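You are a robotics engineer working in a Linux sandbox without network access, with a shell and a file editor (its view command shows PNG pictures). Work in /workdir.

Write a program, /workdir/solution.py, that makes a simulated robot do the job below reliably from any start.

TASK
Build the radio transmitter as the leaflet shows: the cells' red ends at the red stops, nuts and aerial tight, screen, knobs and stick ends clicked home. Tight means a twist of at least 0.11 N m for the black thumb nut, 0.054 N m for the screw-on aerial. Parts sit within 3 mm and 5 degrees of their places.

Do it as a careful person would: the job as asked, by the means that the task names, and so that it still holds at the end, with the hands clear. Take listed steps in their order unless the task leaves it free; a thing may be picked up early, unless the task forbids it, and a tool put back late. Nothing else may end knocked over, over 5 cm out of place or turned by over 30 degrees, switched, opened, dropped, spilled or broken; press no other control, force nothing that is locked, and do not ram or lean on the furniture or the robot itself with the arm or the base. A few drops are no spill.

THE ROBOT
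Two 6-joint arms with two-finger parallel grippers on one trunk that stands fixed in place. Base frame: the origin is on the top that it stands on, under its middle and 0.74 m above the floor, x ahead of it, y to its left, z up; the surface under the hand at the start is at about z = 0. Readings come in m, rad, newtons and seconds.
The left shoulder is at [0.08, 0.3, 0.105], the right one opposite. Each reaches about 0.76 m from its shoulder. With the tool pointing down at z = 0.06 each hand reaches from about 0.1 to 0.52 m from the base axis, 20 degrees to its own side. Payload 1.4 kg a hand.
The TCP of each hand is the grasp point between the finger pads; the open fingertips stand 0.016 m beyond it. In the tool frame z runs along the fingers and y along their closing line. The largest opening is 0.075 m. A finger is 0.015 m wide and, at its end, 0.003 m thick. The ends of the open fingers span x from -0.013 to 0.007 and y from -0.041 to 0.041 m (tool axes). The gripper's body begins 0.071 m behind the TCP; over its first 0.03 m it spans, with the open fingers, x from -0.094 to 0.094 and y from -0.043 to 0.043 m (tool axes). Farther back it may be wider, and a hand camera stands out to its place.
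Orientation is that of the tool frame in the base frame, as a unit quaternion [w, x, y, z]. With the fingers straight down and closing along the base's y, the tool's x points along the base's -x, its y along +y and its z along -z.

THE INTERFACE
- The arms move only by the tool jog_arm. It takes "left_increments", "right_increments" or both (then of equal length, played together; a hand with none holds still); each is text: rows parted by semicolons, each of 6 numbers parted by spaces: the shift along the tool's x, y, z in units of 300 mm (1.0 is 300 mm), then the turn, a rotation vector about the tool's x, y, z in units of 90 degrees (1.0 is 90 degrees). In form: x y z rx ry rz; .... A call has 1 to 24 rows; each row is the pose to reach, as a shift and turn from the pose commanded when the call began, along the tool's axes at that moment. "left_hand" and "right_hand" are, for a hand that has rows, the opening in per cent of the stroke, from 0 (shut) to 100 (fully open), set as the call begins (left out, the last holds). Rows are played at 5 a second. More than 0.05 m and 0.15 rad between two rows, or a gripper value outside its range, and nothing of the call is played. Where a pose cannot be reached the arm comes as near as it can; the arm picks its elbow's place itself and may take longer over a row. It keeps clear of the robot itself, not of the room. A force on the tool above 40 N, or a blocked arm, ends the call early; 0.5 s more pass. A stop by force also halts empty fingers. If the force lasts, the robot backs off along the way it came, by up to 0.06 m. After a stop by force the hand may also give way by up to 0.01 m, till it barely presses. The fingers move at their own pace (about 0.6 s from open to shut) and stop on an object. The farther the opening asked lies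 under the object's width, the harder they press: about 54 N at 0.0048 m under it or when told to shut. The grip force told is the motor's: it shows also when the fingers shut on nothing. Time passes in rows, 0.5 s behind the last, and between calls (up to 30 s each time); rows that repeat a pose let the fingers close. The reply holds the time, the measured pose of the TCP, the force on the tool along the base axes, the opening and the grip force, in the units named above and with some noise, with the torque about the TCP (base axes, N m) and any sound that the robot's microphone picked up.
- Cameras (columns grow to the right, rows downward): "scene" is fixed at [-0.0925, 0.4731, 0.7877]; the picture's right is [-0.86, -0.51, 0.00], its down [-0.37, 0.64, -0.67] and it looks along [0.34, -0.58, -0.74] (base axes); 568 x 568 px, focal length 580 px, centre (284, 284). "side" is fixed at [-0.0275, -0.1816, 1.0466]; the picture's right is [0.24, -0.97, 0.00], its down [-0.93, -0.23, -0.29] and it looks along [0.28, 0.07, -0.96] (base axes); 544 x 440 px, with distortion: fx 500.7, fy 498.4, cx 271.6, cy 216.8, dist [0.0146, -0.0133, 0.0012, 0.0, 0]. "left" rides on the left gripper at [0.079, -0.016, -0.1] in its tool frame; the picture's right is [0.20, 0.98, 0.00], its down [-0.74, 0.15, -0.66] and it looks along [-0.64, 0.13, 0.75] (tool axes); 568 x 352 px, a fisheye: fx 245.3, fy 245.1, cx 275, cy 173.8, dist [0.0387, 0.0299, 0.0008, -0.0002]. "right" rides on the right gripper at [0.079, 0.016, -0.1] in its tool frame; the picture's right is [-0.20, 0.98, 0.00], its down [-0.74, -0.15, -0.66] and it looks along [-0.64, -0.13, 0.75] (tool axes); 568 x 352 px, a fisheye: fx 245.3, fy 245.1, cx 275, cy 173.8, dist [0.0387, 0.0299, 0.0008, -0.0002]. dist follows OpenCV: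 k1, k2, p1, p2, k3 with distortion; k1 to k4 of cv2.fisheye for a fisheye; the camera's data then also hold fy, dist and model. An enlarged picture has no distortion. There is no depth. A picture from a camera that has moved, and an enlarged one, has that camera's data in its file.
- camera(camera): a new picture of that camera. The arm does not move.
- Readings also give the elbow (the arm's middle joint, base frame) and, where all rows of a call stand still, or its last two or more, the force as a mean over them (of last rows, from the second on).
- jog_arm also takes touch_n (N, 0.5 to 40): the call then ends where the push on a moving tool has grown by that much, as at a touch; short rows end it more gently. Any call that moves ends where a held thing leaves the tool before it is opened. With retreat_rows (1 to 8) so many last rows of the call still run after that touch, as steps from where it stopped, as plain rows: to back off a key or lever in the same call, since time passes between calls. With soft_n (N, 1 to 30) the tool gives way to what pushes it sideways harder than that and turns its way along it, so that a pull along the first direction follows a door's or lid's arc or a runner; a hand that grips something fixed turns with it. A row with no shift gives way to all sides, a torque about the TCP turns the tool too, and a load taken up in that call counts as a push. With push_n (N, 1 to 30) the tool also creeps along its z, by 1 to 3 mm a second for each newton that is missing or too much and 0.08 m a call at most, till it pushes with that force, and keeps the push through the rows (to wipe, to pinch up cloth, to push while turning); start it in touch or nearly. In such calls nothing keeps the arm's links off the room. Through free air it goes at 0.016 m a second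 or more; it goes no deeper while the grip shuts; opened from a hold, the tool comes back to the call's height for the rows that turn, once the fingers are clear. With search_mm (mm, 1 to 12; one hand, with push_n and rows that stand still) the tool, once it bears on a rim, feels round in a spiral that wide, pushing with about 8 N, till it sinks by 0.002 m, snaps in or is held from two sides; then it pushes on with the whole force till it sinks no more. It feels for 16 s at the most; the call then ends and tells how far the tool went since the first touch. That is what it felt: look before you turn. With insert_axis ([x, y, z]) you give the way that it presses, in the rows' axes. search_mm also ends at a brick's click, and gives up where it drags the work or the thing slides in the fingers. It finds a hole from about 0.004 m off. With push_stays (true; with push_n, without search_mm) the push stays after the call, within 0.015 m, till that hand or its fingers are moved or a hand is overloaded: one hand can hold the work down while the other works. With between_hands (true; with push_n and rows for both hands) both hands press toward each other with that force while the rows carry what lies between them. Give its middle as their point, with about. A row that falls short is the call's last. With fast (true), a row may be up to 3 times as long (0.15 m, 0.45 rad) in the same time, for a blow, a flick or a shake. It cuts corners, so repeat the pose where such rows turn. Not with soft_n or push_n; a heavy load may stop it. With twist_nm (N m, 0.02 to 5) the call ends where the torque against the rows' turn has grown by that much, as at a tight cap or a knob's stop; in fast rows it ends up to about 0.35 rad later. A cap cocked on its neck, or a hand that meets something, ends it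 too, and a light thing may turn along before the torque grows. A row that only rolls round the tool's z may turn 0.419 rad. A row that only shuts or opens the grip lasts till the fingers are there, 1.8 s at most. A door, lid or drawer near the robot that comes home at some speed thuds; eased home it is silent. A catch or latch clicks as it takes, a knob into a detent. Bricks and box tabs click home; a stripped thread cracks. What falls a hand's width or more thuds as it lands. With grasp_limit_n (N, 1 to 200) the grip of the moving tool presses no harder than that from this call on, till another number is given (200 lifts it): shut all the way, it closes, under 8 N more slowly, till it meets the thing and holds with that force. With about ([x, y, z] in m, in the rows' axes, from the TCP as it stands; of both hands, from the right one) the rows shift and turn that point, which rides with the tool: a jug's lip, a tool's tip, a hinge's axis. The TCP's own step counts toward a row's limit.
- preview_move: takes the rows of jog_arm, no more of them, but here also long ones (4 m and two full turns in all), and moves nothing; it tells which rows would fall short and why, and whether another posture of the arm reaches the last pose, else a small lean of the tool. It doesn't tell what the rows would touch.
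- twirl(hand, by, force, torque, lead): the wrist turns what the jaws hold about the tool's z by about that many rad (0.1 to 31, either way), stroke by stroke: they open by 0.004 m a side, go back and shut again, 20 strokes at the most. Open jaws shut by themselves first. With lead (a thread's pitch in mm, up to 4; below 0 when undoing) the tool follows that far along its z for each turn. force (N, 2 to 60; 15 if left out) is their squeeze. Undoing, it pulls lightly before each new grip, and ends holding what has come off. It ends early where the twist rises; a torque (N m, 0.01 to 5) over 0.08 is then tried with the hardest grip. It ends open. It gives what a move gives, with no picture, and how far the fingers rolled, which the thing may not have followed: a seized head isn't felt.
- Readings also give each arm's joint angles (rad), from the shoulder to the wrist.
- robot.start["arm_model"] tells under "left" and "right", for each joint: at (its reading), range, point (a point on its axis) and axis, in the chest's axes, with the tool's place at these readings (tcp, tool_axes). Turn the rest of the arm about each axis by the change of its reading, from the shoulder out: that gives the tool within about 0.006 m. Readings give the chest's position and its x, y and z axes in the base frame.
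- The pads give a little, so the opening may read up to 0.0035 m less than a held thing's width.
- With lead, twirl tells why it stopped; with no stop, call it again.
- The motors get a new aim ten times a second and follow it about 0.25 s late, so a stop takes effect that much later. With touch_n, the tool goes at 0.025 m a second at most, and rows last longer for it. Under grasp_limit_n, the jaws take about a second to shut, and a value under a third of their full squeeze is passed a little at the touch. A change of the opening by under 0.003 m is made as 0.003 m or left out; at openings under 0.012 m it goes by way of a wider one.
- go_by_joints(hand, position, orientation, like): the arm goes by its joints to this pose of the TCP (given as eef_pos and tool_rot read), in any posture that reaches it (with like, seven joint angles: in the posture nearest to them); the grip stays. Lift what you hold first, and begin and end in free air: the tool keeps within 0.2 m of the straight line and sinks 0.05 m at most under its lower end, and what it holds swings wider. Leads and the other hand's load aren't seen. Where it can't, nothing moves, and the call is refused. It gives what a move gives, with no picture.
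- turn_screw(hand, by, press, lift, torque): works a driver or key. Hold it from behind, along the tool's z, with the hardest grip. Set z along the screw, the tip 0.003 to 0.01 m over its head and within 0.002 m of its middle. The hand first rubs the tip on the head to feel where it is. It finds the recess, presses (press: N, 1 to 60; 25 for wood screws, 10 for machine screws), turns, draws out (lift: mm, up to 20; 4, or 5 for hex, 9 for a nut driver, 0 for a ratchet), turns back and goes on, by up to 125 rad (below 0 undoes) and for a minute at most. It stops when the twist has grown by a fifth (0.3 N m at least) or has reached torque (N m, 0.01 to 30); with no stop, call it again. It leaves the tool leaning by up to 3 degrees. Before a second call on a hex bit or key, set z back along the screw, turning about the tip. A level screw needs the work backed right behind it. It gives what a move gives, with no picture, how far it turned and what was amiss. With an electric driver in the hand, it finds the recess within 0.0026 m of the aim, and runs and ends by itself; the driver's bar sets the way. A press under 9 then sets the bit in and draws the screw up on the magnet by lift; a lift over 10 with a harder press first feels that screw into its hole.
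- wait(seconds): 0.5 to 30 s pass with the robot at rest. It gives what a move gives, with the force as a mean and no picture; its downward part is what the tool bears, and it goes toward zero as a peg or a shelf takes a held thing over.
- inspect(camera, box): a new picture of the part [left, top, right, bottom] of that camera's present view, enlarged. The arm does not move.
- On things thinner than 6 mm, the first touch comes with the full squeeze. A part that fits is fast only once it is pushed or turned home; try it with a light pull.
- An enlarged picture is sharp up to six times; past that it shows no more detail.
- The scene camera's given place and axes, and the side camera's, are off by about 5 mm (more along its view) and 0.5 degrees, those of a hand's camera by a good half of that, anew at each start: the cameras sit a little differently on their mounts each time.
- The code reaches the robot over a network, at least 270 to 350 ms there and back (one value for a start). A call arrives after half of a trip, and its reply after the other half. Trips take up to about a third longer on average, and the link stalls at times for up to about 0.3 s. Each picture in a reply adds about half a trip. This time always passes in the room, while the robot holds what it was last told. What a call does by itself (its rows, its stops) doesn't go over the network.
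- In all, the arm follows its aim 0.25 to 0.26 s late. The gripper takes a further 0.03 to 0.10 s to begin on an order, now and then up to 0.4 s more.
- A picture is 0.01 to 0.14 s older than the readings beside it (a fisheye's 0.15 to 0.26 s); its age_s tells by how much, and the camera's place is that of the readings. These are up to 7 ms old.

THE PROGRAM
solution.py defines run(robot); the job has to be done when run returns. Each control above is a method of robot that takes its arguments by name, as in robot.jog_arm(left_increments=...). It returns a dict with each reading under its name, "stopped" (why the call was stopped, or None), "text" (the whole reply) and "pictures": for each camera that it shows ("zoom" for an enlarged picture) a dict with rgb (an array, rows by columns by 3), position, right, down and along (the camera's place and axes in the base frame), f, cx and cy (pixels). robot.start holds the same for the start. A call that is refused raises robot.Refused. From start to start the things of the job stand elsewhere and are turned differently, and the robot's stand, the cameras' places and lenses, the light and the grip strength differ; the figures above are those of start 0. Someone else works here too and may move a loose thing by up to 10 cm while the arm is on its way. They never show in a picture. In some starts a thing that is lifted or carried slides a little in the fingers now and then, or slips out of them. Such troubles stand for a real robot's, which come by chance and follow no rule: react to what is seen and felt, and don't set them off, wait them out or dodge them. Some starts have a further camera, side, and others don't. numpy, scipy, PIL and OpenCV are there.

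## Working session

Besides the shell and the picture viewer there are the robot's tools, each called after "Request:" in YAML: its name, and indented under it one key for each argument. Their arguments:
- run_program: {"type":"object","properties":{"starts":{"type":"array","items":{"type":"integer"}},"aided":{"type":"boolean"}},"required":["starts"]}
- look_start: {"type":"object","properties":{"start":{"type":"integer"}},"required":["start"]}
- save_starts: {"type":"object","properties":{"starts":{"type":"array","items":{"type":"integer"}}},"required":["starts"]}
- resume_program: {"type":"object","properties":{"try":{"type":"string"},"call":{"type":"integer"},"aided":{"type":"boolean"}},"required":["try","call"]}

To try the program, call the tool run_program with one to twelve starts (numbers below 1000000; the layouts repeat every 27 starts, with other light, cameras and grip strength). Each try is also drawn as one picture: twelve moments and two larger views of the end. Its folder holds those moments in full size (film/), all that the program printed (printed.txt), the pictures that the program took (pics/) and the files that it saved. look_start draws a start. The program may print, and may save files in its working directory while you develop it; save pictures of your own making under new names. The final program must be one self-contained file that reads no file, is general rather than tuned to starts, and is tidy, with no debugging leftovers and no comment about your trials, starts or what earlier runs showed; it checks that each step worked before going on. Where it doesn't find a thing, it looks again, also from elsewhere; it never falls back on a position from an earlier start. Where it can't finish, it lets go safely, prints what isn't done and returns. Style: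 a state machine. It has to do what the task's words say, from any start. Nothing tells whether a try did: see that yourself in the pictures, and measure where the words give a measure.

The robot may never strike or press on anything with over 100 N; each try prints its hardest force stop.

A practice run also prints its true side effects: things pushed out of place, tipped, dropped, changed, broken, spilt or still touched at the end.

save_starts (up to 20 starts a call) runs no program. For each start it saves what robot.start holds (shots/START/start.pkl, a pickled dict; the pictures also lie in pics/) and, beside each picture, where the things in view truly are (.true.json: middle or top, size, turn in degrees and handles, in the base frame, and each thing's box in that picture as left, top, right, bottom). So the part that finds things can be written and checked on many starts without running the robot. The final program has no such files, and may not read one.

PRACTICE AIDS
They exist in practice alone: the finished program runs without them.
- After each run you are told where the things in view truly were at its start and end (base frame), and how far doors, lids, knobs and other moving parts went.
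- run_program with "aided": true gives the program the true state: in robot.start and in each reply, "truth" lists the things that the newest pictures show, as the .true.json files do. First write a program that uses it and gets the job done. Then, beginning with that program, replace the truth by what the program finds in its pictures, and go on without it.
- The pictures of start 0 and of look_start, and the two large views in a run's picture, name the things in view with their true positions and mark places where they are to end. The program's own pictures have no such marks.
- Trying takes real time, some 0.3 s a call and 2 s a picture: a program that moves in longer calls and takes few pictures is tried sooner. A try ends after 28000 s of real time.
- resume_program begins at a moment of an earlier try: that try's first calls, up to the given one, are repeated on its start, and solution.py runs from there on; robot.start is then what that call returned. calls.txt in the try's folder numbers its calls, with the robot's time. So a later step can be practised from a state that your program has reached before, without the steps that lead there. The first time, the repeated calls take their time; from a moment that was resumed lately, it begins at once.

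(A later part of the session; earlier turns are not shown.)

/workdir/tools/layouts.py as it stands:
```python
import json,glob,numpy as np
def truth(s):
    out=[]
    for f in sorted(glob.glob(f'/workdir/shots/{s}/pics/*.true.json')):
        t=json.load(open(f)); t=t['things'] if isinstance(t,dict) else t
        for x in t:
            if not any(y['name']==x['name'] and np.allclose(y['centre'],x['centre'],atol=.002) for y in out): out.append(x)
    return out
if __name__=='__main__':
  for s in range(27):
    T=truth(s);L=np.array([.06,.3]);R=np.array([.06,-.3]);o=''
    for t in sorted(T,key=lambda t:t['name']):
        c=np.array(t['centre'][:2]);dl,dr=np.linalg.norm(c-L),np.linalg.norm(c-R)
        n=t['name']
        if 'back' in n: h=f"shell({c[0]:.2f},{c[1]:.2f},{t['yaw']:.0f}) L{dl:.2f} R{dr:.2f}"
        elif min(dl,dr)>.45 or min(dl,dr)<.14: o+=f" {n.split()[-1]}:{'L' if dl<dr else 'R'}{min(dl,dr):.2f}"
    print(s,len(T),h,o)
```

```bash
cd /workdir && cat src/m_job.py
```

```text
# ---------------------------------------------------------------- the job

class Unfinished(Exception):
    """The job can't go on."""


class Job:
    """The state machine: each state does its work, checks it, and returns the next state."""

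    OVERHEAD = 55 * MM

    def __init__(self, robot):
        self.body = Body(robot)
        self.things, self.seated, self.steps = [], {}, list(STEPS)
        self.sight = Sight(self.body, self.things)
        self.first_wall = min(-0.42, self.body.hands[1].pose[1, 3] - 0.1)
        self.chart = Chart([hand.foot for hand in self.body.hands], self.first_wall)
        self.chance = np.random.default_rng(0)
        self.thing, self.taking, self.leaving, self.final, self.last_seen = None, None, None, False, None
        self.tries = 0

    def run(self):
        state = self.wake
        while state:
            try:
                state = state()
            except Slip:
                state = self.recover

    @property
    def back(self):
        return next((thing for thing in self.things if thing.kind is BACK), None)

    def loose(self, kind):
        return [thing for thing in self.things if thing.kind is kind and thing not in self.seated.values()]

    def missing(self, kind):
        return kind.count - sum(thing.kind is kind for thing in self.things)

    # ------------------------------------------------------------ moving about

    def planner(self, without=None, blanket=0.0):
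        return Planner(self.body.hands, self.chart.relief([thing for thing in self.things if thing is not without], blanket))

    def go(self, hand, pose, opening=None):
        """Brings the hand to a pose by a clear way, over all loose things if it can, and tells whether it got there."""
        width = hand.opening if opening is None else max(opening, hand.opening)
        for blanket in (self.OVERHEAD, 0.0):
            planner = self.planner(blanket=blanket)
            way = planner.route(hand, pose, width)
            if way is None and self.park(self.body.other(hand)):
                way = planner.route(hand, pose, width)
            if way is not None:
                return not hand.travel(way, opening)
        return False

    def park(self, hand):
        """Folds the arm away over its own side, and tells whether it had to move."""
        folded = np.array([0.1 * hand.side, -0.1, 1.6, 1.4, 0, np.clip(hand.joints[5], -0.5, 0.5)])
        if np.abs(hand.joints - folded)[:5].max() < 0.1:
            return False
        for blanket in (self.OVERHEAD, 0.0):
            way = self.planner(blanket=blanket).route(hand, hand.arm.links(folded)[6, 0], hand.opening)
            if way is not None:
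                return not hand.travel(way)
        return False

    def visit(self, hand, point, span, distance):
        """Brings the hand's camera over a point, and tells whether it could."""
        views, costs = self.sight.views(hand, self.planner(blanket=self.OVERHEAD), point, span, distance)
        order = np.argsort(costs + 0.5 * self.chance.random(len(costs)))
        return any(self.go(hand, hand.arm.links(views[number])[6, 0]) for number in order[:4])

    def frame_on(self, hand, thing):
        """A picture of a thing from where the hand is."""
        spread = 3 * thing.doubt + 6 * MM + self.sight.sway(hand, hand.joints, thing.middle)[:3, :3].trace() ** 0.5
        return hand.picture(carry(thing.pose, thing.shape.corners), spread)

    # ------------------------------------------------------------ getting to know the arms and the table

    def wake(self):
        """Finds how the cameras sit on the hands, and a shell to calibrate the arms by."""
        cameras = [camera for camera in ("scene", "side") if camera in self.body.robot.start["pictures"]]
        pictures = [self.body.overview(camera) for camera in cameras]
        for hand in self.body.hands:
            self.park(hand)
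            trim_camera(hand)
        pictures += [self.body.overview(camera) for camera in cameras]
        self.take_stock(pictures, (BACK, FACE), 0.74)
        for distance in (0.4, 0.33, 0.44):
            if not self.things:
                self.take_stock(self.sweep(self.chart.around(np.array([0.28, 0]), 0.25), distance), (BACK, FACE), 0.7)
        if not self.things:
            raise Unfinished("neither shell is to be seen")
        for thing in self.things:
            thing.doubt = 0.01
        self.chart = Chart([hand.foot for hand in self.body.hands], self.first_wall)
        return self.calibrate

    def calibrate(self):
        """Looks at the shells with each hand from the sides that tell most about the arm's errors."""
        marks = list(self.things)
        for hand in self.body.hands:
            self.park(self.body.other(hand))
            planner, seen = self.planner(blanket=self.chart.UNSEEN), 0
            for _ in range(14):
                if seen == 8:
                    break
                distances, margin = ((0.22, 0.32), 0.015) if seen > 1 else ((0.36,), 0.04)
                options = [(cost - self.sight.gain(hand, joints, mark.middle), mark, joints)
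                           for mark in marks for distance in distances
                           for joints, cost in zip(*self.sight.views(hand, planner, mark.middle, 0.1, distance, margin))]
                for _, mark, joints in sorted(options, key=lambda option: option[0] + self.chance.random())[:6]:
                    way = planner.route(hand, hand.arm.links(joints)[6, 0], hand.opening)
                    if way is not None and not hand.travel(way):
                        seen += self.sight.locate(self.frame_on(hand, mark), mark) is not None
                        break
                for mark in marks:
                    if mark.spot is not None:
                        x, y, yaw = self.sight.calibration.spots[mark.spot]
                        mark.pose = frame(rot_z(yaw), [x, y, 0])
            if seen < 3:
                raise Unfinished("the " + hand.name + " arm can't be calibrated")
        return self.survey

    def sweep(self, wanted, distance):
        """Pictures from that distance which between them show the wanted cells of the chart."""
        pictures, chart, span = [], self.chart, 0.38 * distance
        chances = 2 * wanted
        for hand in sorted(self.body.hands, key=lambda hand: hand.pose[1, 3] * hand.side):
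            while True:
                own = (chances > 0) & (chart.y * hand.side >= 0) & (chart.y > chart.wall - 0.12)
                amount = cv2.boxFilter(own.astype(np.float32), -1, (int(1.3 * span / chart.PITCH) | 1,) * 2, normalize=False)
                worthwhile = amount >= (200 if distance > 0.35 else 8)
                if not worthwhile.any():
                    break
                pull = worthwhile * cv2.GaussianBlur(amount, (0, 0), 6) * np.exp(-norm(chart.points - hand.pose[:3, 3]) / 0.5)
                point = chart.points[np.unravel_index(pull.argmax(), pull.shape)]
                if abs(point[1]) < 0.2:
                    self.park(self.body.other(hand))
                if self.visit(hand, point, span, distance):
                    pictures.append(hand.picture(point, span))
                    labels = tones_of(pictures[-1])
                    chances[chart.add(pictures[-1], labels == TONES.index("table"), labels > 0)] = 0
                    chart.update(self.things)
                chances -= chart.around(point, span)
        return pictures

    def take_stock(self, pictures, kinds, least, toppled=False):
        """Adds the missing things of those kinds that the pictures show."""
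        for kind in kinds:
            if self.missing(kind):
                found = find(pictures, kind, self.things, self.chart, self.sight.sway, least - 0.12 * (kind is TRAY), toppled)
                self.things += [thing for _, thing in found[:self.missing(kind)]]
                self.chart.update(self.things)

    def survey(self):
        """Looks over the whole table, then closer at what is not explained."""
        self.take_stock(self.sweep(self.chart.bench, 0.36), TELLTALES, 0.73)
        for distance, least in ((0.27, 0.71), (0.22, 0.68)):
            if any(self.missing(kind) for kind in TELLTALES if kind is not TRAY):
                self.take_stock(self.sweep(self.chart.puzzling, distance), TELLTALES, least, True)
        return self.choose

    def search(self):
        """Looks for a part that isn't where it was: near that place first, then everywhere."""
        kind = self.steps[0].kind if self.back else BACK
        rounds = [(self.chart.bench, 0.33, 0.7), (self.chart.bench, 0.26, 0.64)]
        if self.last_seen is not None:
            rounds[:0] = [(self.chart.around(self.last_seen, radius), 0.28, least) for radius, least in ((0.06, 0.72), (0.14, 0.68))]
        missing = self.missing(kind)
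        for wanted, distance, least in rounds:
            self.take_stock(self.sweep(wanted, distance), TELLTALES, least, True)
            if self.missing(kind) < missing:
                return self.choose
        if self.back and self.loose(kind):
            return self.choose
        raise Unfinished("the " + kind.name + " is nowhere to be seen")

    def lose(self, thing):
        self.last_seen = thing.middle
        self.things.remove(thing)
        return self.search

    def recover(self):
        """Opens the hand that has lost its load, and has the load looked for."""
        for hand in self.body.hands:
            if hand.load:
                self.last_seen, hand.load = hand.pose[:3, 3], None
                hand.set_opening(hand.grip.width + 8 * MM)
        return self.search

    # ------------------------------------------------------------ the steps of the leaflet

    def seat_of(self, step):
        if step.on:
            return self.seated[step.on].pose @ inverse(step.on.seat) @ step.seat
        return self.back.pose @ step.seat

    def locate_work(self, picture):
        """Moves the shell and all that is in it to where the picture shows it, and tells whether it does."""
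        mark = self.seated.get(FACE_STEP, self.back)
        before, mark.spot, mark.doubt = mark.pose, None, max(mark.doubt, 2.5 * MM)
        if not self.sight.locate(picture, mark):
            return False
        for thing in {self.back, *self.seated.values()} - {mark}:
            thing.pose = mark.pose @ inverse(before) @ thing.pose
        return True

    def choose(self):
        """Picks the next step's part, and how to bring it to its seat."""
        if not self.steps:
            return self.withdraw
        step = self.steps[0]
        self.tries += 1
        if self.tries > 12:
            raise Unfinished("the " + step.kind.name + " would not go in")
        if not self.back or not self.loose(step.kind):
            return self.search
        self.thing = min(self.loose(step.kind), key=lambda thing: (thing is not self.thing, norm(thing.middle - self.back.middle)))
        planner = self.planner(self.thing)
        goals = planner.stances(step.kind, shifted(self.seat_of(step), step.short * UP), step.rise + 0.03,
                                most_lean=DEG if step.push or step.twist else 25 * DEG)
        way = planner.transfer(self.thing, goals, 0.045)
        if way is None:
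            if self.tries > 6:
                raise Unfinished("no way to bring the " + step.kind.name + " to its place")
            nearby = self.chart.around(self.thing.middle, 0.16) | self.chart.around(self.back.middle, 0.22)
            self.sweep(nearby & self.chart.puzzling, 0.25)
            self.tries += 2
            return self.choose
        self.taking, self.leaving = way
        self.final = self.leaving in goals.values()
        return self.approach

    def approach(self):
        """Looks at the part from just above it."""
        hand, thing, stance = self.taking.hand, self.thing, self.taking
        self.park(self.body.other(hand))
        hover = self.planner(blanket=self.OVERHEAD).raised(hand, stance.tool, stance.opening, 5 * MM)[-1]
        if not self.go(hand, hand.arm.links(hover)[6, 0], stance.opening):
            return self.choose
        before, thing.doubt = thing.pose, max(thing.doubt, 4 * MM)
        picture = self.frame_on(hand, thing)
        fit = self.sight.locate(picture, thing)
        if not fit or merit(picture, thing.kind, fit) < 0.5:
            return self.lose(thing)
        part = min(thing.kind.spins(thing.pose), key=lambda pose: norm(gap(pose, stance.part)[3:]))
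        if norm(thing.middle - carry(before, thing.shape.middle)) > 8 * MM or norm(gap(part, stance.part)[3:]) > 15 * DEG:
            return self.choose
        stance.part = part
        return self.grasp

    def grasp(self):
        """Lowers the open fingers round the part, shuts them and lifts it."""
        hand, thing, stance = self.taking.hand, self.thing, self.taking
        tool, above = stance.part @ stance.grip.pose, hand.pose
        hand.glide(shifted(tool, 14 * MM * UP), stride=0.012)
        if hand.glide(tool, stride=0.005)[2] < -2.5 * MM:
            hand.glide(above)
            return self.choose
        hand.settle(tool, 0.7 * MM)
        held = inverse(hand.pose) @ stance.part
        hand.set_opening(0, 5)
        if abs(hand.opening - stance.grip.width + 1.5 * MM) > 3.5 * MM:
            hand.set_opening(stance.opening)
            hand.glide(above)
            return self.choose
        hand.anchor = hand.in_hand = self.squared(held, stance.grip)
        hand.load, hand.grip = thing, stance.grip
        self.things.remove(thing)
        hand.glide(shifted(hand.pose, 0.025 * UP), stride=0.01)
        self.sight.weigh_load(hand.picture(self.framing(hand)))
        return self.carry if self.final else self.set_down

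    @staticmethod
    def squared(held, grip):
        """How a part sits in the hand once the pads have centred and squared it."""
        nominal = inverse(grip.pose)
        pivot = np.array([0, 0, 12 * MM])
        miss = gap(shifted(held, -pivot) @ inverse(shifted(nominal, -pivot)), np.eye(4)) * [1, 0, 1, 0, 1, 0]
        return frame(None, pivot) @ nudged(np.eye(4), miss) @ shifted(nominal, -pivot)

    @staticmethod
    def framing(hand, *others):
        pose = hand.pose @ hand.in_hand
        corners = carry(pose, hand.load.shape.corners)
        return np.vstack([corners + unit(corners - carry(pose, hand.load.shape.middle)) * 0.012, *others])

    def set_down(self):
        """Stands the load on the table."""
        hand, thing, stance = self.leaving.hand, self.thing, self.leaving
        if not self.go(hand, shifted(stance.part, 0.02 * UP) @ inverse(hand.in_hand)):
            raise Unfinished("no way")
        self.sight.weigh_load(hand.picture(self.framing(hand)))
        tool = stance.part @ inverse(hand.in_hand)
        hand.glide(shifted(tool, 2.5 * MM * UP), stride=0.008)
        hand.glide(shifted(tool, -1.5 * MM * UP), stride=0.002, free=False)
        self.release(hand, stance.opening)
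        if not self.sight.locate(self.frame_on(hand, thing), thing):
            return self.lose(thing)
        return self.choose

    def release(self, hand, opening):
        hand.press(0, 1)
        thing, hand.load = hand.load, None
        thing.put(hand.pose @ hand.in_hand, 3 * MM)
        self.things.append(thing)
        hand.set_opening(opening)
        hand.glide(shifted(hand.pose, 0.03 * UP), stride=0.008)

    def over_seat(self, height):
        """The tool's pose that holds the load so high over its seat."""
        seat = self.seat_of(self.steps[0])
        return shifted(seat, height * self.back.pose[:3, 2]) @ self.spin @ inverse(self.leaving.hand.in_hand)

    @property
    def height(self):
        return self.leaving.hand.pose[2, 3] - self.over_seat(0)[2, 3]

    def carry(self):
        """Brings the load over its seat."""
        hand, step = self.leaving.hand, self.steps[0]
        self.spin = frame(self.seat_of(step)[:3, :3].T @ self.leaving.part[:3, :3])
        hover = self.planner().raised(hand, self.over_seat(step.rise + 20 * MM), hand.opening, 6 * MM)[-1]
        if not self.go(hand, hand.arm.links(hover)[6, 0]):
            raise Unfinished("no way")
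        self.attempts = 0
        return self.align

    def study_seat(self):
        """Measures the load and the work in one picture."""
        hand, step = self.leaving.hand, self.steps[0]
        around = carry(self.seat_of(step), circle(0, 0, 0, 70, 8)) + [0, 0, step.rise]
        picture = hand.picture(self.framing(hand, around))
        if not self.locate_work(picture):
            raise Unfinished("can't see")
        self.sight.weigh_load(picture)
        guide = self.seated.get(step.on, self.back)
        if step.on or FACE_STEP in self.seated:
            fit = self.sight.refine(picture, guide, [0.8, 0.8, 0.2], [0.2, 0.2, 0.5])
            note("guide", fit.score, fit.count, gap(fit.pose, guide.pose) * SC)
            if fit.score > FIRM:
                guide.pose = nudged(guide.pose, gap(fit.pose, guide.pose) * [1, 1, 0, 0, 0, 1])

    def align(self):
        """Holds the load just over its guide."""
        hand, step = self.leaving.hand, self.steps[0]
        for _ in range(4):
            self.study_seat()
            target = self.over_seat(step.rise + 2.5 * MM)
            miss = gap(target, hand.pose)
            note("miss", miss * SC)
            if miss[2] < -6 * MM and norm(miss[:2]) > 2 * MM:
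                hand.glide(shifted(target, -0.7 * miss[2] * UP))
            hand.settle(target, 0.45 * MM if norm(miss[:3]) < 5 * MM else 1.5 * MM)
            if norm(miss[:2]) < 1.5 * MM and abs(miss[2]) < 4 * MM:
                break
        return self.insert

    def lower(self, height):
        """Lowers the load by stages, and tells whether nothing held it up."""
        hand = self.leaving.hand
        while self.height > height + 1.2 * MM:
            if hand.glide(self.over_seat(max(self.height - 5 * MM, height)), stride=0.003, free=False)[2] < -1.8 * MM:
                return False
        return True

    def insert(self):
        """Lowers the load along its guide."""
        hand, step = self.leaving.hand, self.steps[0]
        if self.lower(step.short + 1 * MM):
            hand.settle(self.over_seat(step.short + 1 * MM), 0.5 * MM, 2, free=False)
        note("lowered", self.height * 1e3)
        if not step.short or self.height > step.short + 2 * MM:
            hand.press(2.5)
            note("pressed", self.height * 1e3)
        if self.height > (step.rise - 2.5 * MM if step.push or step.twist else step.short + 2 * MM):
            hand.rub(2, 3 * MM)
            note("rubbed", self.height * 1e3)
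            self.study_seat()
            note("seen", gap(self.over_seat(0), hand.pose) * SC)
            self.attempts += 1
            if self.attempts > 3:
                raise Unfinished("stuck")
            if self.height > (step.rise - 2.5 * MM if step.push or step.twist else step.short + 2 * MM):
                hand.glide(self.over_seat(step.rise + 4 * MM), stride=0.005, free=False)
                return self.align
        return self.fasten

    def fasten(self):
        hand, step = self.leaving.hand, self.steps[0]
        if step.push:
            for force in (8, 16, 24, 32):
                hand.press(force)
                note("pushed", force, self.height * 1e3, gap(self.over_seat(0), hand.pose) * SC)
                if "heard" in self.body.reply["text"]:
                    break
            hand.press(2.5)
            note("eased", self.height * 1e3)
        if step.twist:
            hand.press(1)
            for _ in range(4):
                reply = self.body.call("twirl", hand=hand.name, by=6, lead=1.0, torque=step.twist)
                hand.aim = None
                note("twirled", self.height * 1e3, gap(self.over_seat(0), hand.pose) * SC, hand.joints)
                self.locate_work(hand.picture(carry(self.seat_of(step), circle(0, 0, 0, 110, 8))))
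                if reply["stopped"]:
                    break
        self.release(hand, min(self.leaving.opening, hand.grip.width + 8 * MM))
        return self.check

    def check(self):
        hand, step, thing = self.leaving.hand, self.steps[0], self.thing
        picture = hand.picture(carry(self.seat_of(step), circle(0, 0, 0, 110, 8)))
        self.locate_work(picture)
        seat = thing.pose = self.seat_of(step)
        fit = match(picture, thing.shape, [seat], spread_of([0.7, 0.7, 4], [3, 3, 2]), self.sight.screens(picture, thing))
        note("check", step.kind.name, fit.score, gap(inverse(self.back.pose) @ fit.pose, step.seat) * SC)
        miss = gap(fit.pose, seat)
        thing.pose = nudged(seat, miss * [1, 1, 0, 0, 0, 1])
        self.seated[self.steps.pop(0)] = thing
        self.tries = 0
        return self.choose

    def withdraw(self):
        for hand in self.body.hands:
            self.park(hand)


def run(robot):
    try:
        Job(robot).run()
    except Unfinished as reason:
        print("Not done:", reason)
```

```bash
cd /workdir && cat src/z_dev.py && cat tools/fake.py && cat tools/fakeall.sh
```

```text
# ================================================================ development only
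import os, pickle, time, traceback
SC = np.array([1e3, 1e3, 1e3, 57.3, 57.3, 57.3])
np.set_printoptions(precision=2, suppress=True, linewidth=200)
DEV = dict(n=0, t0=time.time(), log=open('log.txt', 'w'), job=None, calls=0, pics=[])
def note(*a):
    j = DEV['job']
    print('%4d %6.1f' % (DEV['calls'], j.body.reply['time_s'] if j else 0), *[round(x, 3) if isinstance(x, float) else x for x in a], file=DEV['log'], flush=True)
def _wrap(owner, name):
    def deco(f):
        old = owner[name] if isinstance(owner, dict) else getattr(owner, name)
        new = lambda *a, **k: f(old, *a, **k)
        new.__name__ = name
        owner.__setitem__(name, new) if isinstance(owner, dict) else setattr(owner, name, new)
    return deco
@_wrap(Body, 'call')
def _(old, self, control, **k):
    DEV['calls'] += 1
    try: r = old(self, control, **k)
    except Exception as e:
        note('REFUSED', control, str(e)[:200]); raise
    h = k.get('hand') or ('left' if 'left_increments' in k else 'right')
    extra = {a: b for a, b in k.items() if 'increments' not in a}
    if r['stopped'] or control == 'twirl' or 'heard' in r['text'] or h + '_hand' in extra:
        txt = ' | '.join(l for l in r['text'].split('\n') if not l.startswith(('left', 'right', 'chest', 'time_s', 'truth', 'stops so far')))
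        note('  ', control, h, extra, 'F', r[h + '_force'], 'T', r[h + '_torque'][2], 'op', r[h + '_opening'], r[h + '_grip_force'], 'STOP' if r['stopped'] else '', txt[:420])
    return r
@_wrap(Hand, 'glide')
def _(old, self, pose, *a, **k):
    d = gap(pose, self.pose); r = old(self, pose, *a, **k); note('   glide', (d * SC)[:3], 'left', gap(pose, self.pose) * SC); return r
@_wrap(Hand, 'take_aim')
def _(old, self):
    if self.aim is None: note('   take_aim', self.name, 'sag', np.degrees(self.sag))
    return old(self)
@_wrap(Hand, 'travel')
def _(old, self, way, *a, **k):
    r = old(self, way, *a, **k); note('   travel', self.name, len(way), 'q', self.joints, 'left', gap(self.arm.links(way[-1], self.play)[6, 0], self.pose) * SC); return r
def _flush():
    p = DEV.get('pic')
    if p is not None:
        os.makedirs('fits', exist_ok=True)
        im = (255 * (p.rgb / 255.) ** .75).astype(np.uint8); rec = []
        for (shape, fit), col in zip(p.drawn.values(), ((0, 255, 0), (255, 0, 255), (255, 255, 0), (0, 255, 255)) * 20):
            rec.append((getattr(shape, 'name', '?'), fit.pose, fit.score, fit.picture_pose))
            if hasattr(fit, 'outline'):
                keep = p.pose; p.pose = fit.picture_pose
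                for u, v in np.clip(np.rint(fit.outline.drawn(fit.pose)[0]), 0, p.size - 1).astype(int): im[v, u] = col
                p.pose = keep
        cv2.imwrite('fits/%03d.jpg' % p.number, im[..., ::-1], [1, 92])
        pickle.dump(dict(data=p.data, hand=p.hand.name, joints=p.joints, play=p.play, pose=p.pose, tool=p.tool, opening=p.opening, fits=rec, state=p.state, truth=p.truth, mount=p.hand.arm.mount, errors=p.hand.arm.errors), open('fits/%03d.pkl' % p.number, 'wb'))
    DEV['pic'] = None
@_wrap(Picture, '__init__')
def _(old, self, data):
    old(self, data); self.data = data; self.drawn = {}
@_wrap(Hand, 'picture')
def _(old, self, *a, **k):
    _flush(); DEV['calls'] += 1; DEV['n'] += 1
    p = DEV['pic'] = old(self, *a, **k); p.number = DEV['n']; p.opening = self.opening; p.state = DEV.get('state'); p.truth = DEV.get('truth'); return p
@_wrap(Body, 'overview')
def _(old, self, *a):
    DEV['calls'] += 1; return old(self, *a)
@_wrap(Fit, '__init__')
def _(old, self, picture, shape, *a, **k):
    old(self, picture, shape, *a, **k); self.picture_pose = picture.pose
    if id(shape) not in picture.drawn or picture.drawn[id(shape)][1].score < self.score: picture.drawn[id(shape)] = shape, self
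for _k in list(globals().values()):
    if isinstance(_k, Kind): _k.shape.name = _k.name
@_wrap(globals(), 'trim_camera')
def _(old, hand):
    m = hand.arm.mount; r = old(hand); note('trim', hand.name, DEV['pic'].drawn[id(FINGER_RIMS)][1].score, gap(hand.arm.mount, m) * SC); return r
@_wrap(Sight, 'locate')
def _(old, self, picture, thing, *a, **k):
    b = thing.pose; r = old(self, picture, thing, *a, **k); f = picture.drawn[id(thing.shape)][1]; r_ = r; r = bool(r)
    note(' pic', picture.number, 'locate', thing.kind.name, r, f.score, 'moved', gap(thing.pose, b) * SC, 'z %.1f tilt %.2f' % (thing.pose[2, 3] * 1e3, np.degrees(np.arccos(min(thing.pose[2, 2], 1))))); return r_
@_wrap(Sight, 'weigh_load')
def _(old, self, picture, *a, **k):
    h = picture.hand; b = h.anchor; r = old(self, picture, *a, **k)
    note(' pic', picture.number, 'load', h.load.kind.name, r, picture.drawn[id(h.load.shape)][1].score, 'off', gap(h.in_hand, b) * SC, 'SLID' if h.anchor is not b else ''); return r
@_wrap(Planner, 'transfer')
def _(old, self, thing, goals, *a, **k):
    t = time.process_time(); r = old(self, thing, goals, *a, **k)
    note('plan', thing.kind.name, thing.middle, len(goals), '%.1fs' % (time.process_time() - t), r and [(s.hand.name, s.grip.lean, round(s.grip.width * 1e3), round(s.opening * 1e3), round(float(s.cost), 2), s.part[:3, 3]) for s in r]); return r
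@_wrap(globals(), 'find')
def _(old, pictures, kind, known, chart, sway, least, *a):
    t = time.process_time(); r = old(pictures, kind, known, chart, sway, .5, *a)
    note('find', kind.name, len(pictures), '%.1fs' % (time.process_time() - t), *['%.2f %s z%.1f' % (w, x.middle[:2].round(3).tolist(), x.pose[2, 2]) for w, x in r[:4]]); return [x for x in r if x[0] > least]
@_wrap(globals(), 'merit')
def _(old, *a):
    r = old(*a)
    if DEV['state'][0] == 'approach': note('merit', r)
    return r
@_wrap(Job, 'sweep')
def _(old, self, *a):
    r = old(self, *a); c = self.chart; note('sweep', [p.number for p in r], 'wall', float(c.wall))
    cv2.imwrite('chart%03d.png' % DEV['n'], np.dstack([c.puzzling * 255, c.bare * 90, np.clip(c.room[::4, ::4] * 900, 0, 255)]).astype(np.uint8)[::-1, ::-1]); return r
class _Robot:
    def __init__(s, r): s.r = r
    def __getattr__(s, n):
        f = getattr(s.r, n)
        if n not in ('camera', 'inspect'): return f
        def g(**k):
            r = f(**k); DEV['truth'] = r.get('truth'); return r
        return g
def _run(self):
    DEV['job'] = self; state = DEV.get('first', lambda j: j.wake)(self)
    while state:
        DEV['state'] = state.__name__, self.steps[0].kind.name if self.steps else ''
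        note('==', *DEV['state'], 'real %.0f cpu %.0f' % (time.time() - DEV['t0'], time.process_time()))
        if state.__name__ == 'choose': _checkpoint(self)
        if DEV.get('stop', lambda j, s: 0)(self, state.__name__): break
        try: state = state()
        except Slip: note('SLIP'); state = self.recover
Job.run = _run
def _checkpoint(j):
    os.makedirs('ck', exist_ok=True); cal = j.sight.calibration
    pickle.dump(dict(reading=[h.reading for h in j.body.hands], arms=[(h.arm.mount, h.arm.errors, h.play, h.lens.data) for h in j.body.hands], sightings=[cal.sightings[a] for a in cal.arms], spots=cal.spots, doubt=cal.doubt,
        things=[(t.kind.name, t.pose, t.doubt, t.spot) for t in j.things], steps=[STEPS.index(s) for s in j.steps], seated={STEPS.index(s): j.things.index(t) for s, t in j.seated.items()},
        casts=[h.cast for h in j.body.hands], chart=(np.packbits(j.chart.bare), np.packbits(j.chart.explained), j.chart.wall)), open('ck/%04d.pkl' % DEV['calls'], 'wb'))
def _resume(j):
    ck = pickle.load(open(DEV['ck'], 'rb')); cal = j.sight.calibration; kinds = {k.name: k for k in globals().values() if isinstance(k, Kind)}
    for h, (mount, errors, play, lens), s, cast in zip(j.body.hands, ck['arms'], ck['sightings'], ck['casts']):
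        h.arm.mount, h.arm.errors, h.play, h.lens = mount, errors, play, Picture(lens); cal.sightings[h.arm] = s; h.cast[:] = cast
    cal.spots, cal.doubt = ck['spots'], ck['doubt']
    for name, pose, doubt, spot in ck['things']:
        j.things.append(Thing(kinds[name], pose, doubt)); j.things[-1].spot = spot
    j.steps[:] = [STEPS[i] for i in ck['steps']]; j.seated.update({STEPS[s]: j.things[t] for s, t in ck['seated'].items()})
    c = j.chart; c.bare, c.explained = (np.unpackbits(x)[:c.x.size].reshape(c.x.shape) > 0 for x in ck['chart'][:2]); c.wall = ck['chart'][2]; c.update(j.things)
    DEV['calls'] = int(os.path.basename(DEV['ck'])[:4])
    return j.choose
if os.path.exists('/workdir/resume.txt'):
    DEV['ck'] = open('/workdir/resume.txt').read().strip(); DEV['first'] = _resume
_final = run
def run(robot):
    if 'ck' in DEV:
        for h, a in zip(('left', 'right'), pickle.load(open(DEV['ck'], 'rb'))['arms']):
            if h not in robot.start.setdefault('pictures', {}): robot.start['pictures'][h] = robot.camera(camera=h)['pictures'][h]
    try: _final(_Robot(robot))
    except Exception:
        note(traceback.format_exc()); print(traceback.format_exc()[-600:])
    _flush(); note('end real %.0f cpu %.0f' % (time.time() - DEV['t0'], time.process_time()))
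"""a kinematic stand-in for the robot: no physics, blank pictures; vision is patched to agree"""
import sys,os,pickle,numpy as np
n=int(sys.argv[1]);sys.path.insert(0,'/workdir');sys.path.insert(0,'/workdir/tools');os.makedirs(f'/tmp/fake/{n}',exist_ok=True);os.chdir(f'/tmp/fake/{n}')
import solution as S
from solution import *
from layouts import truth
class Fake:
    class Refused(Exception): pass
    def __init__(s,n):
        s.start=pickle.load(open(f'/workdir/shots/{n}/start.pkl','rb'));s.start['truth']=truth(n);s.r=dict(s.start);s.r['text']='';s.r['stopped']=None
    def jog_arm(s,**k):
        r=s.r=dict(s.r,stopped=None)
        for h in('left','right'):
            if h+'_increments' not in k: continue
            q=r[h+'_tool_rot'];A=S.frame(S.Rotation.from_quat(list(q[1:])+[q[0]]).as_matrix(),r[h+'_eef_pos']);P=A
            rows=k[h+'_increments'].split(';');assert len(rows)<=24
            for row in rows:
                v=np.array(row.split(),float);N=A@S.frame(S.rot(v[3:]*np.pi/2),v[:3]*.3);d=S.gap(N,P);P=N
                if S.norm(d[:3])>.05 or S.norm(d[3:])>.15: raise s.Refused(str(d))
            q=S.Rotation.from_matrix(P[:3,:3]).as_quat();r[h+'_tool_rot']=[q[3],*q[:3]];r[h+'_eef_pos']=list(P[:3,3]);r['time_s']+=.2*len(rows)+.8
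            if h+'_hand' in k: r[h+'_opening']=k[h+'_hand']*.00075 or S.DEV['job'].taking.grip.width-.001
        return r
    def go_by_joints(s,**k): return s.r
    def twirl(s,**k): s.r=dict(s.r,stopped='tight');return s.r
    def camera(s,camera): return s.start
    def inspect(s,camera,box):
        assert 0<=box[0]<box[2]<=568 and 0<=box[1]<box[3]<=352,box
        f=245*568/(box[2]-box[0]);c=np.array([box[0]+box[2],box[1]+box[3]])/2-[275,174]
        return {'pictures':{'zoom':dict(s.start['pictures'][camera],rgb=np.zeros((568,568,3),np.uint8),model=None,dist=None,f=f,fy=f,cx=284-c[0]*f/245,cy=284-c[1]*f/245)}}
def init(self,picture,shape,pose,*a,**k):
    self.picture,self.pose,self.score,self.count,self.weight,self.picture_pose=picture,pose,.8,100,np.diag([1e7]*3+[1e5]*3),picture.pose;picture.drawn[id(shape)]=shape,self
T=[]
for t in truth(n):
    m=t['name'];k=[v for w,v in(('back',BACK),('face',FACE),('board',BOARD),('screen',SCREEN),('cell',CELL),('toggle',TOGGLE),('module',MODULE),('red',RED_GIMBAL),('blue',BLUE_GIMBAL),('nut',NUT),('knob',KNOB),('stick end',STICK_END)) if w in m][0]
    T.append(Thing(k,frame(rot_z(t['yaw']*DEG)@rot_y(np.pi/2),t['centre']) if k is CELL else frame(rot_z(t['yaw']*DEG),t['centre'][:2]+[0])@k.stances[k is STICK_END],.004))
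rng=np.random.default_rng(n);WALL=min([t.middle[1]-.09 for t in T]+[-.43]);FOOT=max([t.middle[0]+t.kind.size*.4+.02 for t in T if abs(t.middle[1])<.2]+[.48])
for k in TELLTALES:
    while k is not TRAY and sum(t.kind is k for t in T)<k.count:
        p=rng.uniform([.1,WALL+.08],[.46,.1]);t=Thing(k,frame(rot_z(rng.uniform(0,7)),[*p,0])@k.stances[k in(STICK_END,AERIAL)],.004)
        if all(norm(t.middle-o.middle)>.03+(o.kind.size+k.size)*.45 for o in T) and .12<norm(p-[.06,-.3])<.5: T.append(t)
def tones(p):
    if not hasattr(p,'labels'):
        q=p.on_level(np.stack(np.meshgrid(*(np.arange(2,s,4) for s in p.size)),2),0);x,y=q[...,0],q[...,1]
        tab=(y>WALL)&(x>-.05)&(x<.72)&~((x>FOOT)&(abs(y)<.2));p.labels=np.where(robot_in(p)[1],0,cv2.resize(np.where(tab,1,9).astype(np.uint8),tuple(p.size),interpolation=0)).astype(np.uint8)
    return p.labels
S.Fit.__init__=init;S.slide=lambda picture,shape,pose,*a:(pose,1);S._flush=lambda:0;S.tones_of=tones;S.merit=lambda *a:.8
S.find=lambda pictures,kind,known,*a:[(.9,t) for t in T if t.kind is kind and t not in known]
S.lead_for=lambda x:0*x;S.strain_for=lambda q,f:0*q
S.run(Fake(n))
if len(sys.argv)>2:
    j=DEV['job'];st=j.steps[0];P=j.planner(j.thing);k=st.kind
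    for tag,pose in(('seat',shifted(j.seat_of(st),st.short*UP)),('here',j.thing.pose)):
        print(tag,pose[:3,3],len(P.stances(k,pose,.045)))
        for h in j.body.hands:
            for g in k.grips:
                for part in k.spins(pose)[::1 if len(k.spins(pose))<9 else 3]:
                    t=part@g.pose;q=h.arm.joints(t)
                    if -t[2,2]<(.9 if tag=='seat' else .6) or joint_room(q)<0: continue
                    op=g.width+.004;b=carry(t,HAND_BODY.at(op));e=carry(t,np.vstack([FINGER_ENDS.at(x) for x in(g.width,op+MM)]))
                    print(h.name[0],g.lean,round(g.width*1e3),'room %.2f %.2f fine %.1f body %.0f arm %.0f'%(joint_room(q),joint_room(h.arm.joints(shifted(t,.045*UP))),1e3*P.relief.over(P.relief.fine,e),1e3*P.relief.over(P.relief.coarse,b),1e3*P.arm_room(h.arm.links(q),b[None])[0]),end='; ')
        print()
cd /workdir; export OMP_NUM_THREADS=1 OPENBLAS_NUM_THREADS=1
rm -rf /tmp/fake; for s in "$@"; do echo $s; done | xargs -P2 -I{} sh -c 'echo {} $(timeout 200 python tools/fake.py {} | tail -n 3) plans $(grep -c " plan " /tmp/fake/{}/log.txt) $(tail -n1 /tmp/fake/{}/log.txt)'
```

```bash
cd /workdir; awk '$1>=390 && $1<=445' runs/011_start15/log.txt | cut -c1-520 | grep -v "glide\|travel" | head -70; ls runs/011_start15/ck
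```

```text
 390  669.5  pic 103 locate back shell False 0.0 moved [0. 0. 0. 0. 0. 0.] z -0.1 tilt 0.22
 390  669.5 check face shell 0.675 [ 0.11 -0.63  0.07 -0.39 -0.19 -0.27]
 390  669.5 == choose thumb nut real 779 cpu 51
 390  669.5 plan thumb nut [ 0.42 -0.15  0.01] 2 0.0s [('right', 0, 22, 36, 0.06, array([ 0.42, -0.15, -0.  ])), ('right', 0, 22, 36, 0.54, array([0.13, 0.1 , 0.04]))]
 390  669.5 == approach thumb nut real 779 cpu 51
 392  675.6    jog_arm right {'right_hand': 47.733333333333334} F [0.5, -0.3, 1.1] T 0.05 op 0.036 0.0  
 393  675.6  pic 104 locate thumb nut True 0.724 moved [ 0.34  0.1  -0.83  0.1   0.07  0.19] z -1.5 tilt 0.14
 393  675.6 merit 0.784
 393  675.6 == grasp thumb nut real 784 cpu 51
 396  682.0    jog_arm right {'right_hand': 0.0} F [-0.2, -0.3, 0.2] T 0.0 op 0.021 59.8  
 398  683.6  pic 105 load thumb nut True 0.583 off [-0.34  0.1   0.13 -0.05 -0.83  0.07] 
 398  683.6 == carry thumb nut real 792 cpu 52
 400  692.9 == align thumb nut real 805 cpu 52
 401  692.9  pic 106 locate face shell True 0.828 moved [-0.99 -0.03 -0.57  0.17 -0.14  0.23] z 16.3 tilt 0.42
 401  692.9  pic 106 load thumb nut True 0.618 off [-0.48  0.16  0.39 -0.13  0.81  0.08] 
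 401  692.9 guide 0.861 39 [ 0.76  0.35 -0.02 -0.02  0.02  0.02]
 401  692.9 miss [ -0.27  -0.12 -17.81   0.35   1.54   0.8 ]
 403  694.7  pic 107 locate face shell True 0.86 moved [-0.09  0.11 -0.28  0.05 -0.1  -0.08] z 16.0 tilt 0.52
 403  694.7  pic 107 load thumb nut True 0.656 off [-0.86 -0.04  1.07 -0.04  1.07 -0.01] SLID
 403  694.7 guide 0.884 12 [-0.05  0.02 -0.   -0.01 -0.   -0.03]
 403  694.7 miss [ 0.4  -0.65 -1.87 -0.2   0.02 -0.13]
 406  698.6 == insert thumb nut real 816 cpu 52
 408  701.5 lowered 5.08
 409  703.1 pressed 4.672
 409  703.1 == fasten thumb nut real 825 cpu 52
 411  743.7    twirl right {'hand': 'right', 'by': 6, 'lead': 1.0, 'torque': 0.16} F [-1.7, -4.2, 0.1] T 0.08 op 0.021 15.7 STOP fingers rolled: 3.543 | strokes: 5 | stopped: the arm has no room for the strokes
 411  743.7 twirled 5.579 [   7.31   -5.     -5.58   -2.02   -0.11 -146.22] [ 1.33  0.48  1.43  1.21 -0.04  1.83]
 412  743.7  pic 108 locate face shell False 0.386 moved [0. 0. 0. 0. 0. 0.] z 16.0 tilt 0.52
 412  743.7    take_aim right sag [-0.07  0.05 -0.15  0.14 -0.02 -0.02]
 415  747.9    jog_arm right {'right_hand': 39.733333333333334} F [0.8, 0.9, -0.3] T 0.03 op 0.03 0.1  
 416  749.8 == check thumb nut real 895 cpu 53
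 417  749.8  pic 109 locate face shell True 0.728 moved [-4.37  1.98  0.58 -0.23  0.13 -2.65] z 16.6 tilt 0.25
 417  749.8 check thumb nut 0.799 [-0.41 -0.27  2.39  0.88  1.02  1.09]
 417  749.8 == choose thumb nut real 897 cpu 53
 417  749.8 plan thumb nut [ 0.39 -0.21  0.01] 1 0.2s [('right', 0, 22, 36, 0.0, array([ 0.39, -0.21, -0.  ])), ('right', 0, 22, 36, 0.01, array([ 0.18, -0.01,  0.  ]))]
 417  749.8 == approach thumb nut real 897 cpu 53
 418  754.4    jog_arm right {'right_hand': 47.733333333333334} F [-0.6, 0.6, 0.6] T -0.01 op 0.036 0.1  
 419  754.4  pic 110 locate thumb nut True 0.708 moved [ 0.4   0.41 -0.84  0.11  0.06 -3.31] z -1.4 tilt 0.14
 419  754.4 merit 0.771
 419  754.4 == grasp thumb nut real 901 cpu 54
 422  760.7    jog_arm right {'right_hand': 0.0} F [-1.2, -0.4, 0.7] T 0.01 op 0.021 60.2  
 424  762.3  pic 111 load thumb nut True 0.571 off [-0.65  0.17 -0.17 -0.14 -0.94  0.16] 
 424  762.3 == set_down thumb nut real 910 cpu 54
 426  766.8  pic 112 load thumb nut True 0.595 off [-0.61  0.18 -0.26 -0.06 -0.86  0.23] 
 430  773.5    jog_arm right {'right_hand': 47.733333333333334} F [-1.2, -0.2, -0.1] T -0.01 op 0.035 0.0  
 432  775.4  pic 113 locate thumb nut True 0.735 moved [-0.32 -0.07 -0.42  0.02  0.02 -2.38] z -1.5 tilt 0.13
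 432  775.4 == choose thumb nut real 929 cpu 54
 432  775.4 plan thumb nut [ 0.18 -0.01  0.01] 1 0.0s [('left', 0, 22, 36, 0.04, array([ 0.18, -0.01, -0.  ])), ('left', 0, 22, 36, 0.33, array([0.26, 0.16, 0.04]))]
 432  775.4 == approach thumb nut real 929 cpu 55
 434  782.8    jog_arm left {'left_hand': 47.733333333333334} F [-0.2, -0.1, 1.7] T 0.01 op 0.036 0.1  
 435  782.8  pic 114 locate thumb nut True 0.688 moved [ 0.9   0.4   0.41 -0.02 -0.01  2.61] z -1.1 tilt 0.15
 435  782.8 merit 0.748
 435  782.8 == grasp thumb nut real 937 cpu 55
 441  792.1    jog_arm left {'left_hand': 0.0} F [1.2, -0.7, -0.3] T -0.01 op 0.021 59.9  
 443  793.7  pic 115 load thumb nut True 0.558 off [ 0.63  0.23 -0.36 -0.1   1.02  0.07] 
 443  793.7 == carry thumb nut real 949 cpu 55
 444  797.4 == align thumb nut real 953 cpu 55
 445  797.4  pic 116 locate face shell True 0.836 moved [ 1.85  0.09 -0.32 -0.15  0.11  0.05] z 16.3 tilt 0.07
 445  797.4  pic 116 load thumb nut True 0.647 off [ 0.55  0.23 -0.21 -0.05  1.09  0.  ] 
 445  797.4 guide 0.844 39 [-1.28 -0.29 -0.03 -0.01 -0.03  0.08]
 445  797.4 miss [  0.73   0.54 -18.91  -0.17   0.11   0.08]
0108.pkl
0138.pkl
0166.pkl
0183.pkl
0207.pkl
0228.pkl
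0256.pkl
0280.pkl
0296.pkl
0322.pkl
0344.pkl
0364.pkl
0390.pkl
0417.pkl
0432.pkl
0469.pkl
0484.pkl
0511.pkl
0529.pkl
0556.pkl
0577.pkl
0601.pkl
0604.pkl
0606.pkl
0608.pkl
0610.pkl
0612.pkl
0614.pkl
0616.pkl
0618.pkl
0620.pkl
0622.pkl
0624.pkl
0626.pkl
```

```bash
cd /workdir && ls runs/011_start15 | head -20; awk '$1>=446 && $1<=470' runs/011_start15/log.txt | cut -c1-420 | grep -v "glide\|travel" | head -40; cat tools/pt.py tools/ed.py; sed -n '411p' runs/011_start15/calls.txt | cut -c1-300; python - <<'E'
import pickle
d=pickle.load(open('/workdir/runs/011_start15/fits/109.pkl','rb'))
for t in d['truth']:
    if 'nut' in t['name'] or 'face' in t['name']: print(t)
E
```

```text
calls.txt
chart035.png
chart045.png
ck
film
film.png
fits
log.txt
pics
printed.txt
solution.py
 447  799.1  pic 117 locate face shell True 0.863 moved [ 0.03 -0.01 -0.16 -0.12  0.04 -0.11] z 16.1 tilt 0.07
 447  799.1  pic 117 load thumb nut True 0.658 off [ 0.54  0.23 -0.25 -0.    1.05  0.02] 
 447  799.1 guide 0.0 9 [0. 0. 0. 0. 0. 0.]
 447  799.1 miss [ 0.52  0.42 -1.1  -0.12  0.47 -0.05]
 451  804.0 == insert thumb nut real 964 cpu 56
 454  808.5 lowered 5.818
 455  810.1 pressed 5.818
 455  810.1 == fasten thumb nut real 975 cpu 56
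 457  875.8    twirl left {'hand': 'left', 'by': 6, 'lead': 1.0, 'torque': 0.16} F [0.4, -0.1, -1.0] T -0.02 op 0.075 0.0  fingers rolled: 3.805 | strokes: 4
 457  875.8 twirled -1.839 [-0.33 -0.34  1.84 -1.3   1.88 98.15] [-0.76 -0.07  2.16  1.1   0.01  1.63]
 458  875.8  pic 118 locate face shell True 0.741 moved [ 0.04 -0.46  0.31  0.04 -0.16  0.04] z 16.4 tilt 0.17
 459  939.7    twirl left {'hand': 'left', 'by': 6, 'lead': 1.0, 'torque': 0.16} F [0.6, -0.3, 0.8] T 0.02 op 0.075 0.0  fingers rolled: 6.004 | strokes: 3
 459  939.7 twirled -1.591 [-3.09  5.06  1.59 -2.49  3.59 81.4 ] [-0.78 -0.03  2.12  1.07 -0.02  1.31]
 460  939.7  pic 119 locate face shell True 0.794 moved [-2.12  1.11  0.29 -0.08 -0.08  0.78] z 16.7 tilt 0.27
 461 1009.0    twirl left {'hand': 'left', 'by': 6, 'lead': 1.0, 'torque': 0.16} F [-0.5, -0.7, 0.4] T -0.02 op 0.075 0.0  fingers rolled: 3.508 | strokes: 3
 461 1009.0 twirled -5.763 [  1.31  -0.64   5.76  -2.88   2.03 123.31] [-0.75 -0.15  2.25  1.1  -0.    2.06]
 462 1009.0  pic 120 locate face shell True 0.785 moved [-0.25  0.46  0.28  0.03 -0.12  0.17] z 17.0 tilt 0.38
 463 1076.6    twirl left {'hand': 'left', 'by': 6, 'lead': 1.0, 'torque': 0.16} F [2.1, 0.0, 0.2] T 0.0 op 0.075 0.1  fingers rolled: 2.81 | strokes: 3
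 463 1076.6 twirled -5.992 [  1.05   0.95   5.99  -3.46   2.69 123.83] [-0.76 -0.16  2.26  1.09 -0.01  2.06]
 464 1076.6  pic 121 locate face shell True 0.808 moved [ 1.34  1.16  0.04  0.04 -0.01  0.74] z 17.0 tilt 0.37
 464 1076.6    take_aim left sag [-0.09 -0.06  0.13  0.13  0.01 -0.07]
 467 1081.2    jog_arm left {'left_hand': 39.733333333333334} F [1.7, -1.3, 0.0] T 0.01 op 0.03 0.1  
 468 1083.0 == check thumb nut real 1283 cpu 57
 469 1083.0  pic 122 locate face shell True 0.849 moved [-0.31 -0.77  0.    0.   -0.01 -0.19] z 17.0 tilt 0.39
 469 1083.0 check thumb nut 0.791 [ 0.35 -0.78  1.56  0.22 -1.14 -1.16]
 469 1083.0 == choose knob real 1285 cpu 57
 469 1083.0 plan knob [0.47 0.05 0.01] 2 0.5s [('left', -20, 18, 32, 0.16, array([ 0.47,  0.05, -0.  ])), ('left', -20, 18, 32, 0.11, array([ 0.18, -0.01,  0.  ]))]
 469 1083.0 == approach knob real 1286 cpu 58
 470 1088.5    jog_arm left {'left_hand': 42.53333333333333} F [0.9, -0.2, 0.8] T -0.01 op 0.033 0.1  
"""pt.py run first last word : truth of matching things in saved pictures"""
import sys,pickle,glob
run,a,b,word=sys.argv[1],int(sys.argv[2]),int(sys.argv[3]),sys.argv[4].split(',')
for n in range(a,b+1):
    try: p=pickle.load(open(f'/workdir/runs/{run}/fits/{n:03d}.pkl','rb'))
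    except FileNotFoundError: continue
    print(n,p['state'][0],*[(t['name'][-9:],t.get('centre'),t.get('yaw')) for t in p['truth'] or [] if any(w in t['name'] for w in word) and t['centre'][2]>float(sys.argv[5])])
def sub(f,a,b,n=1):
    f='/workdir/src/'+f;s=open(f).read(); assert s.count(a)>=1,(f,a); open(f,'w').write(s.replace(a,b) if n==0 else s.replace(a,b,n))
def cut(f,a,b,new):
    """replace from marker a up to (not including) marker b; b None = end"""
    f='/workdir/src/'+f;s=open(f).read();i=s.index(a);j=len(s) if b is None else s.index(b,i+1);open(f,'w').write(s[:i]+new+s[j:])
411 743.7 s twirl
{'name': 'transmitter face shell', 'centre': [0.183, 0.132, 0.037], 'size': [0.17, 0.14, 0.038], 'yaw': 21.0, 'tilt': 0, 'foot_top_z': [0.018, 0.056]}
{'name': 'black thumb nut', 'centre': [0.115, 0.102, 0.054], 'size': [0.022, 0.022, 0.018], 'yaw': 16.0, 'tilt': 0, 'foot_top_z': [0.045, 0.063]}
{'name': 'black thumb nut', 'centre': [0.387, -0.208, 0.009], 'size': [0.022, 0.022, 0.018], 'yaw': -12.0, 'tilt': 0, 'foot_top_z': [0.0, 0.018]}
```

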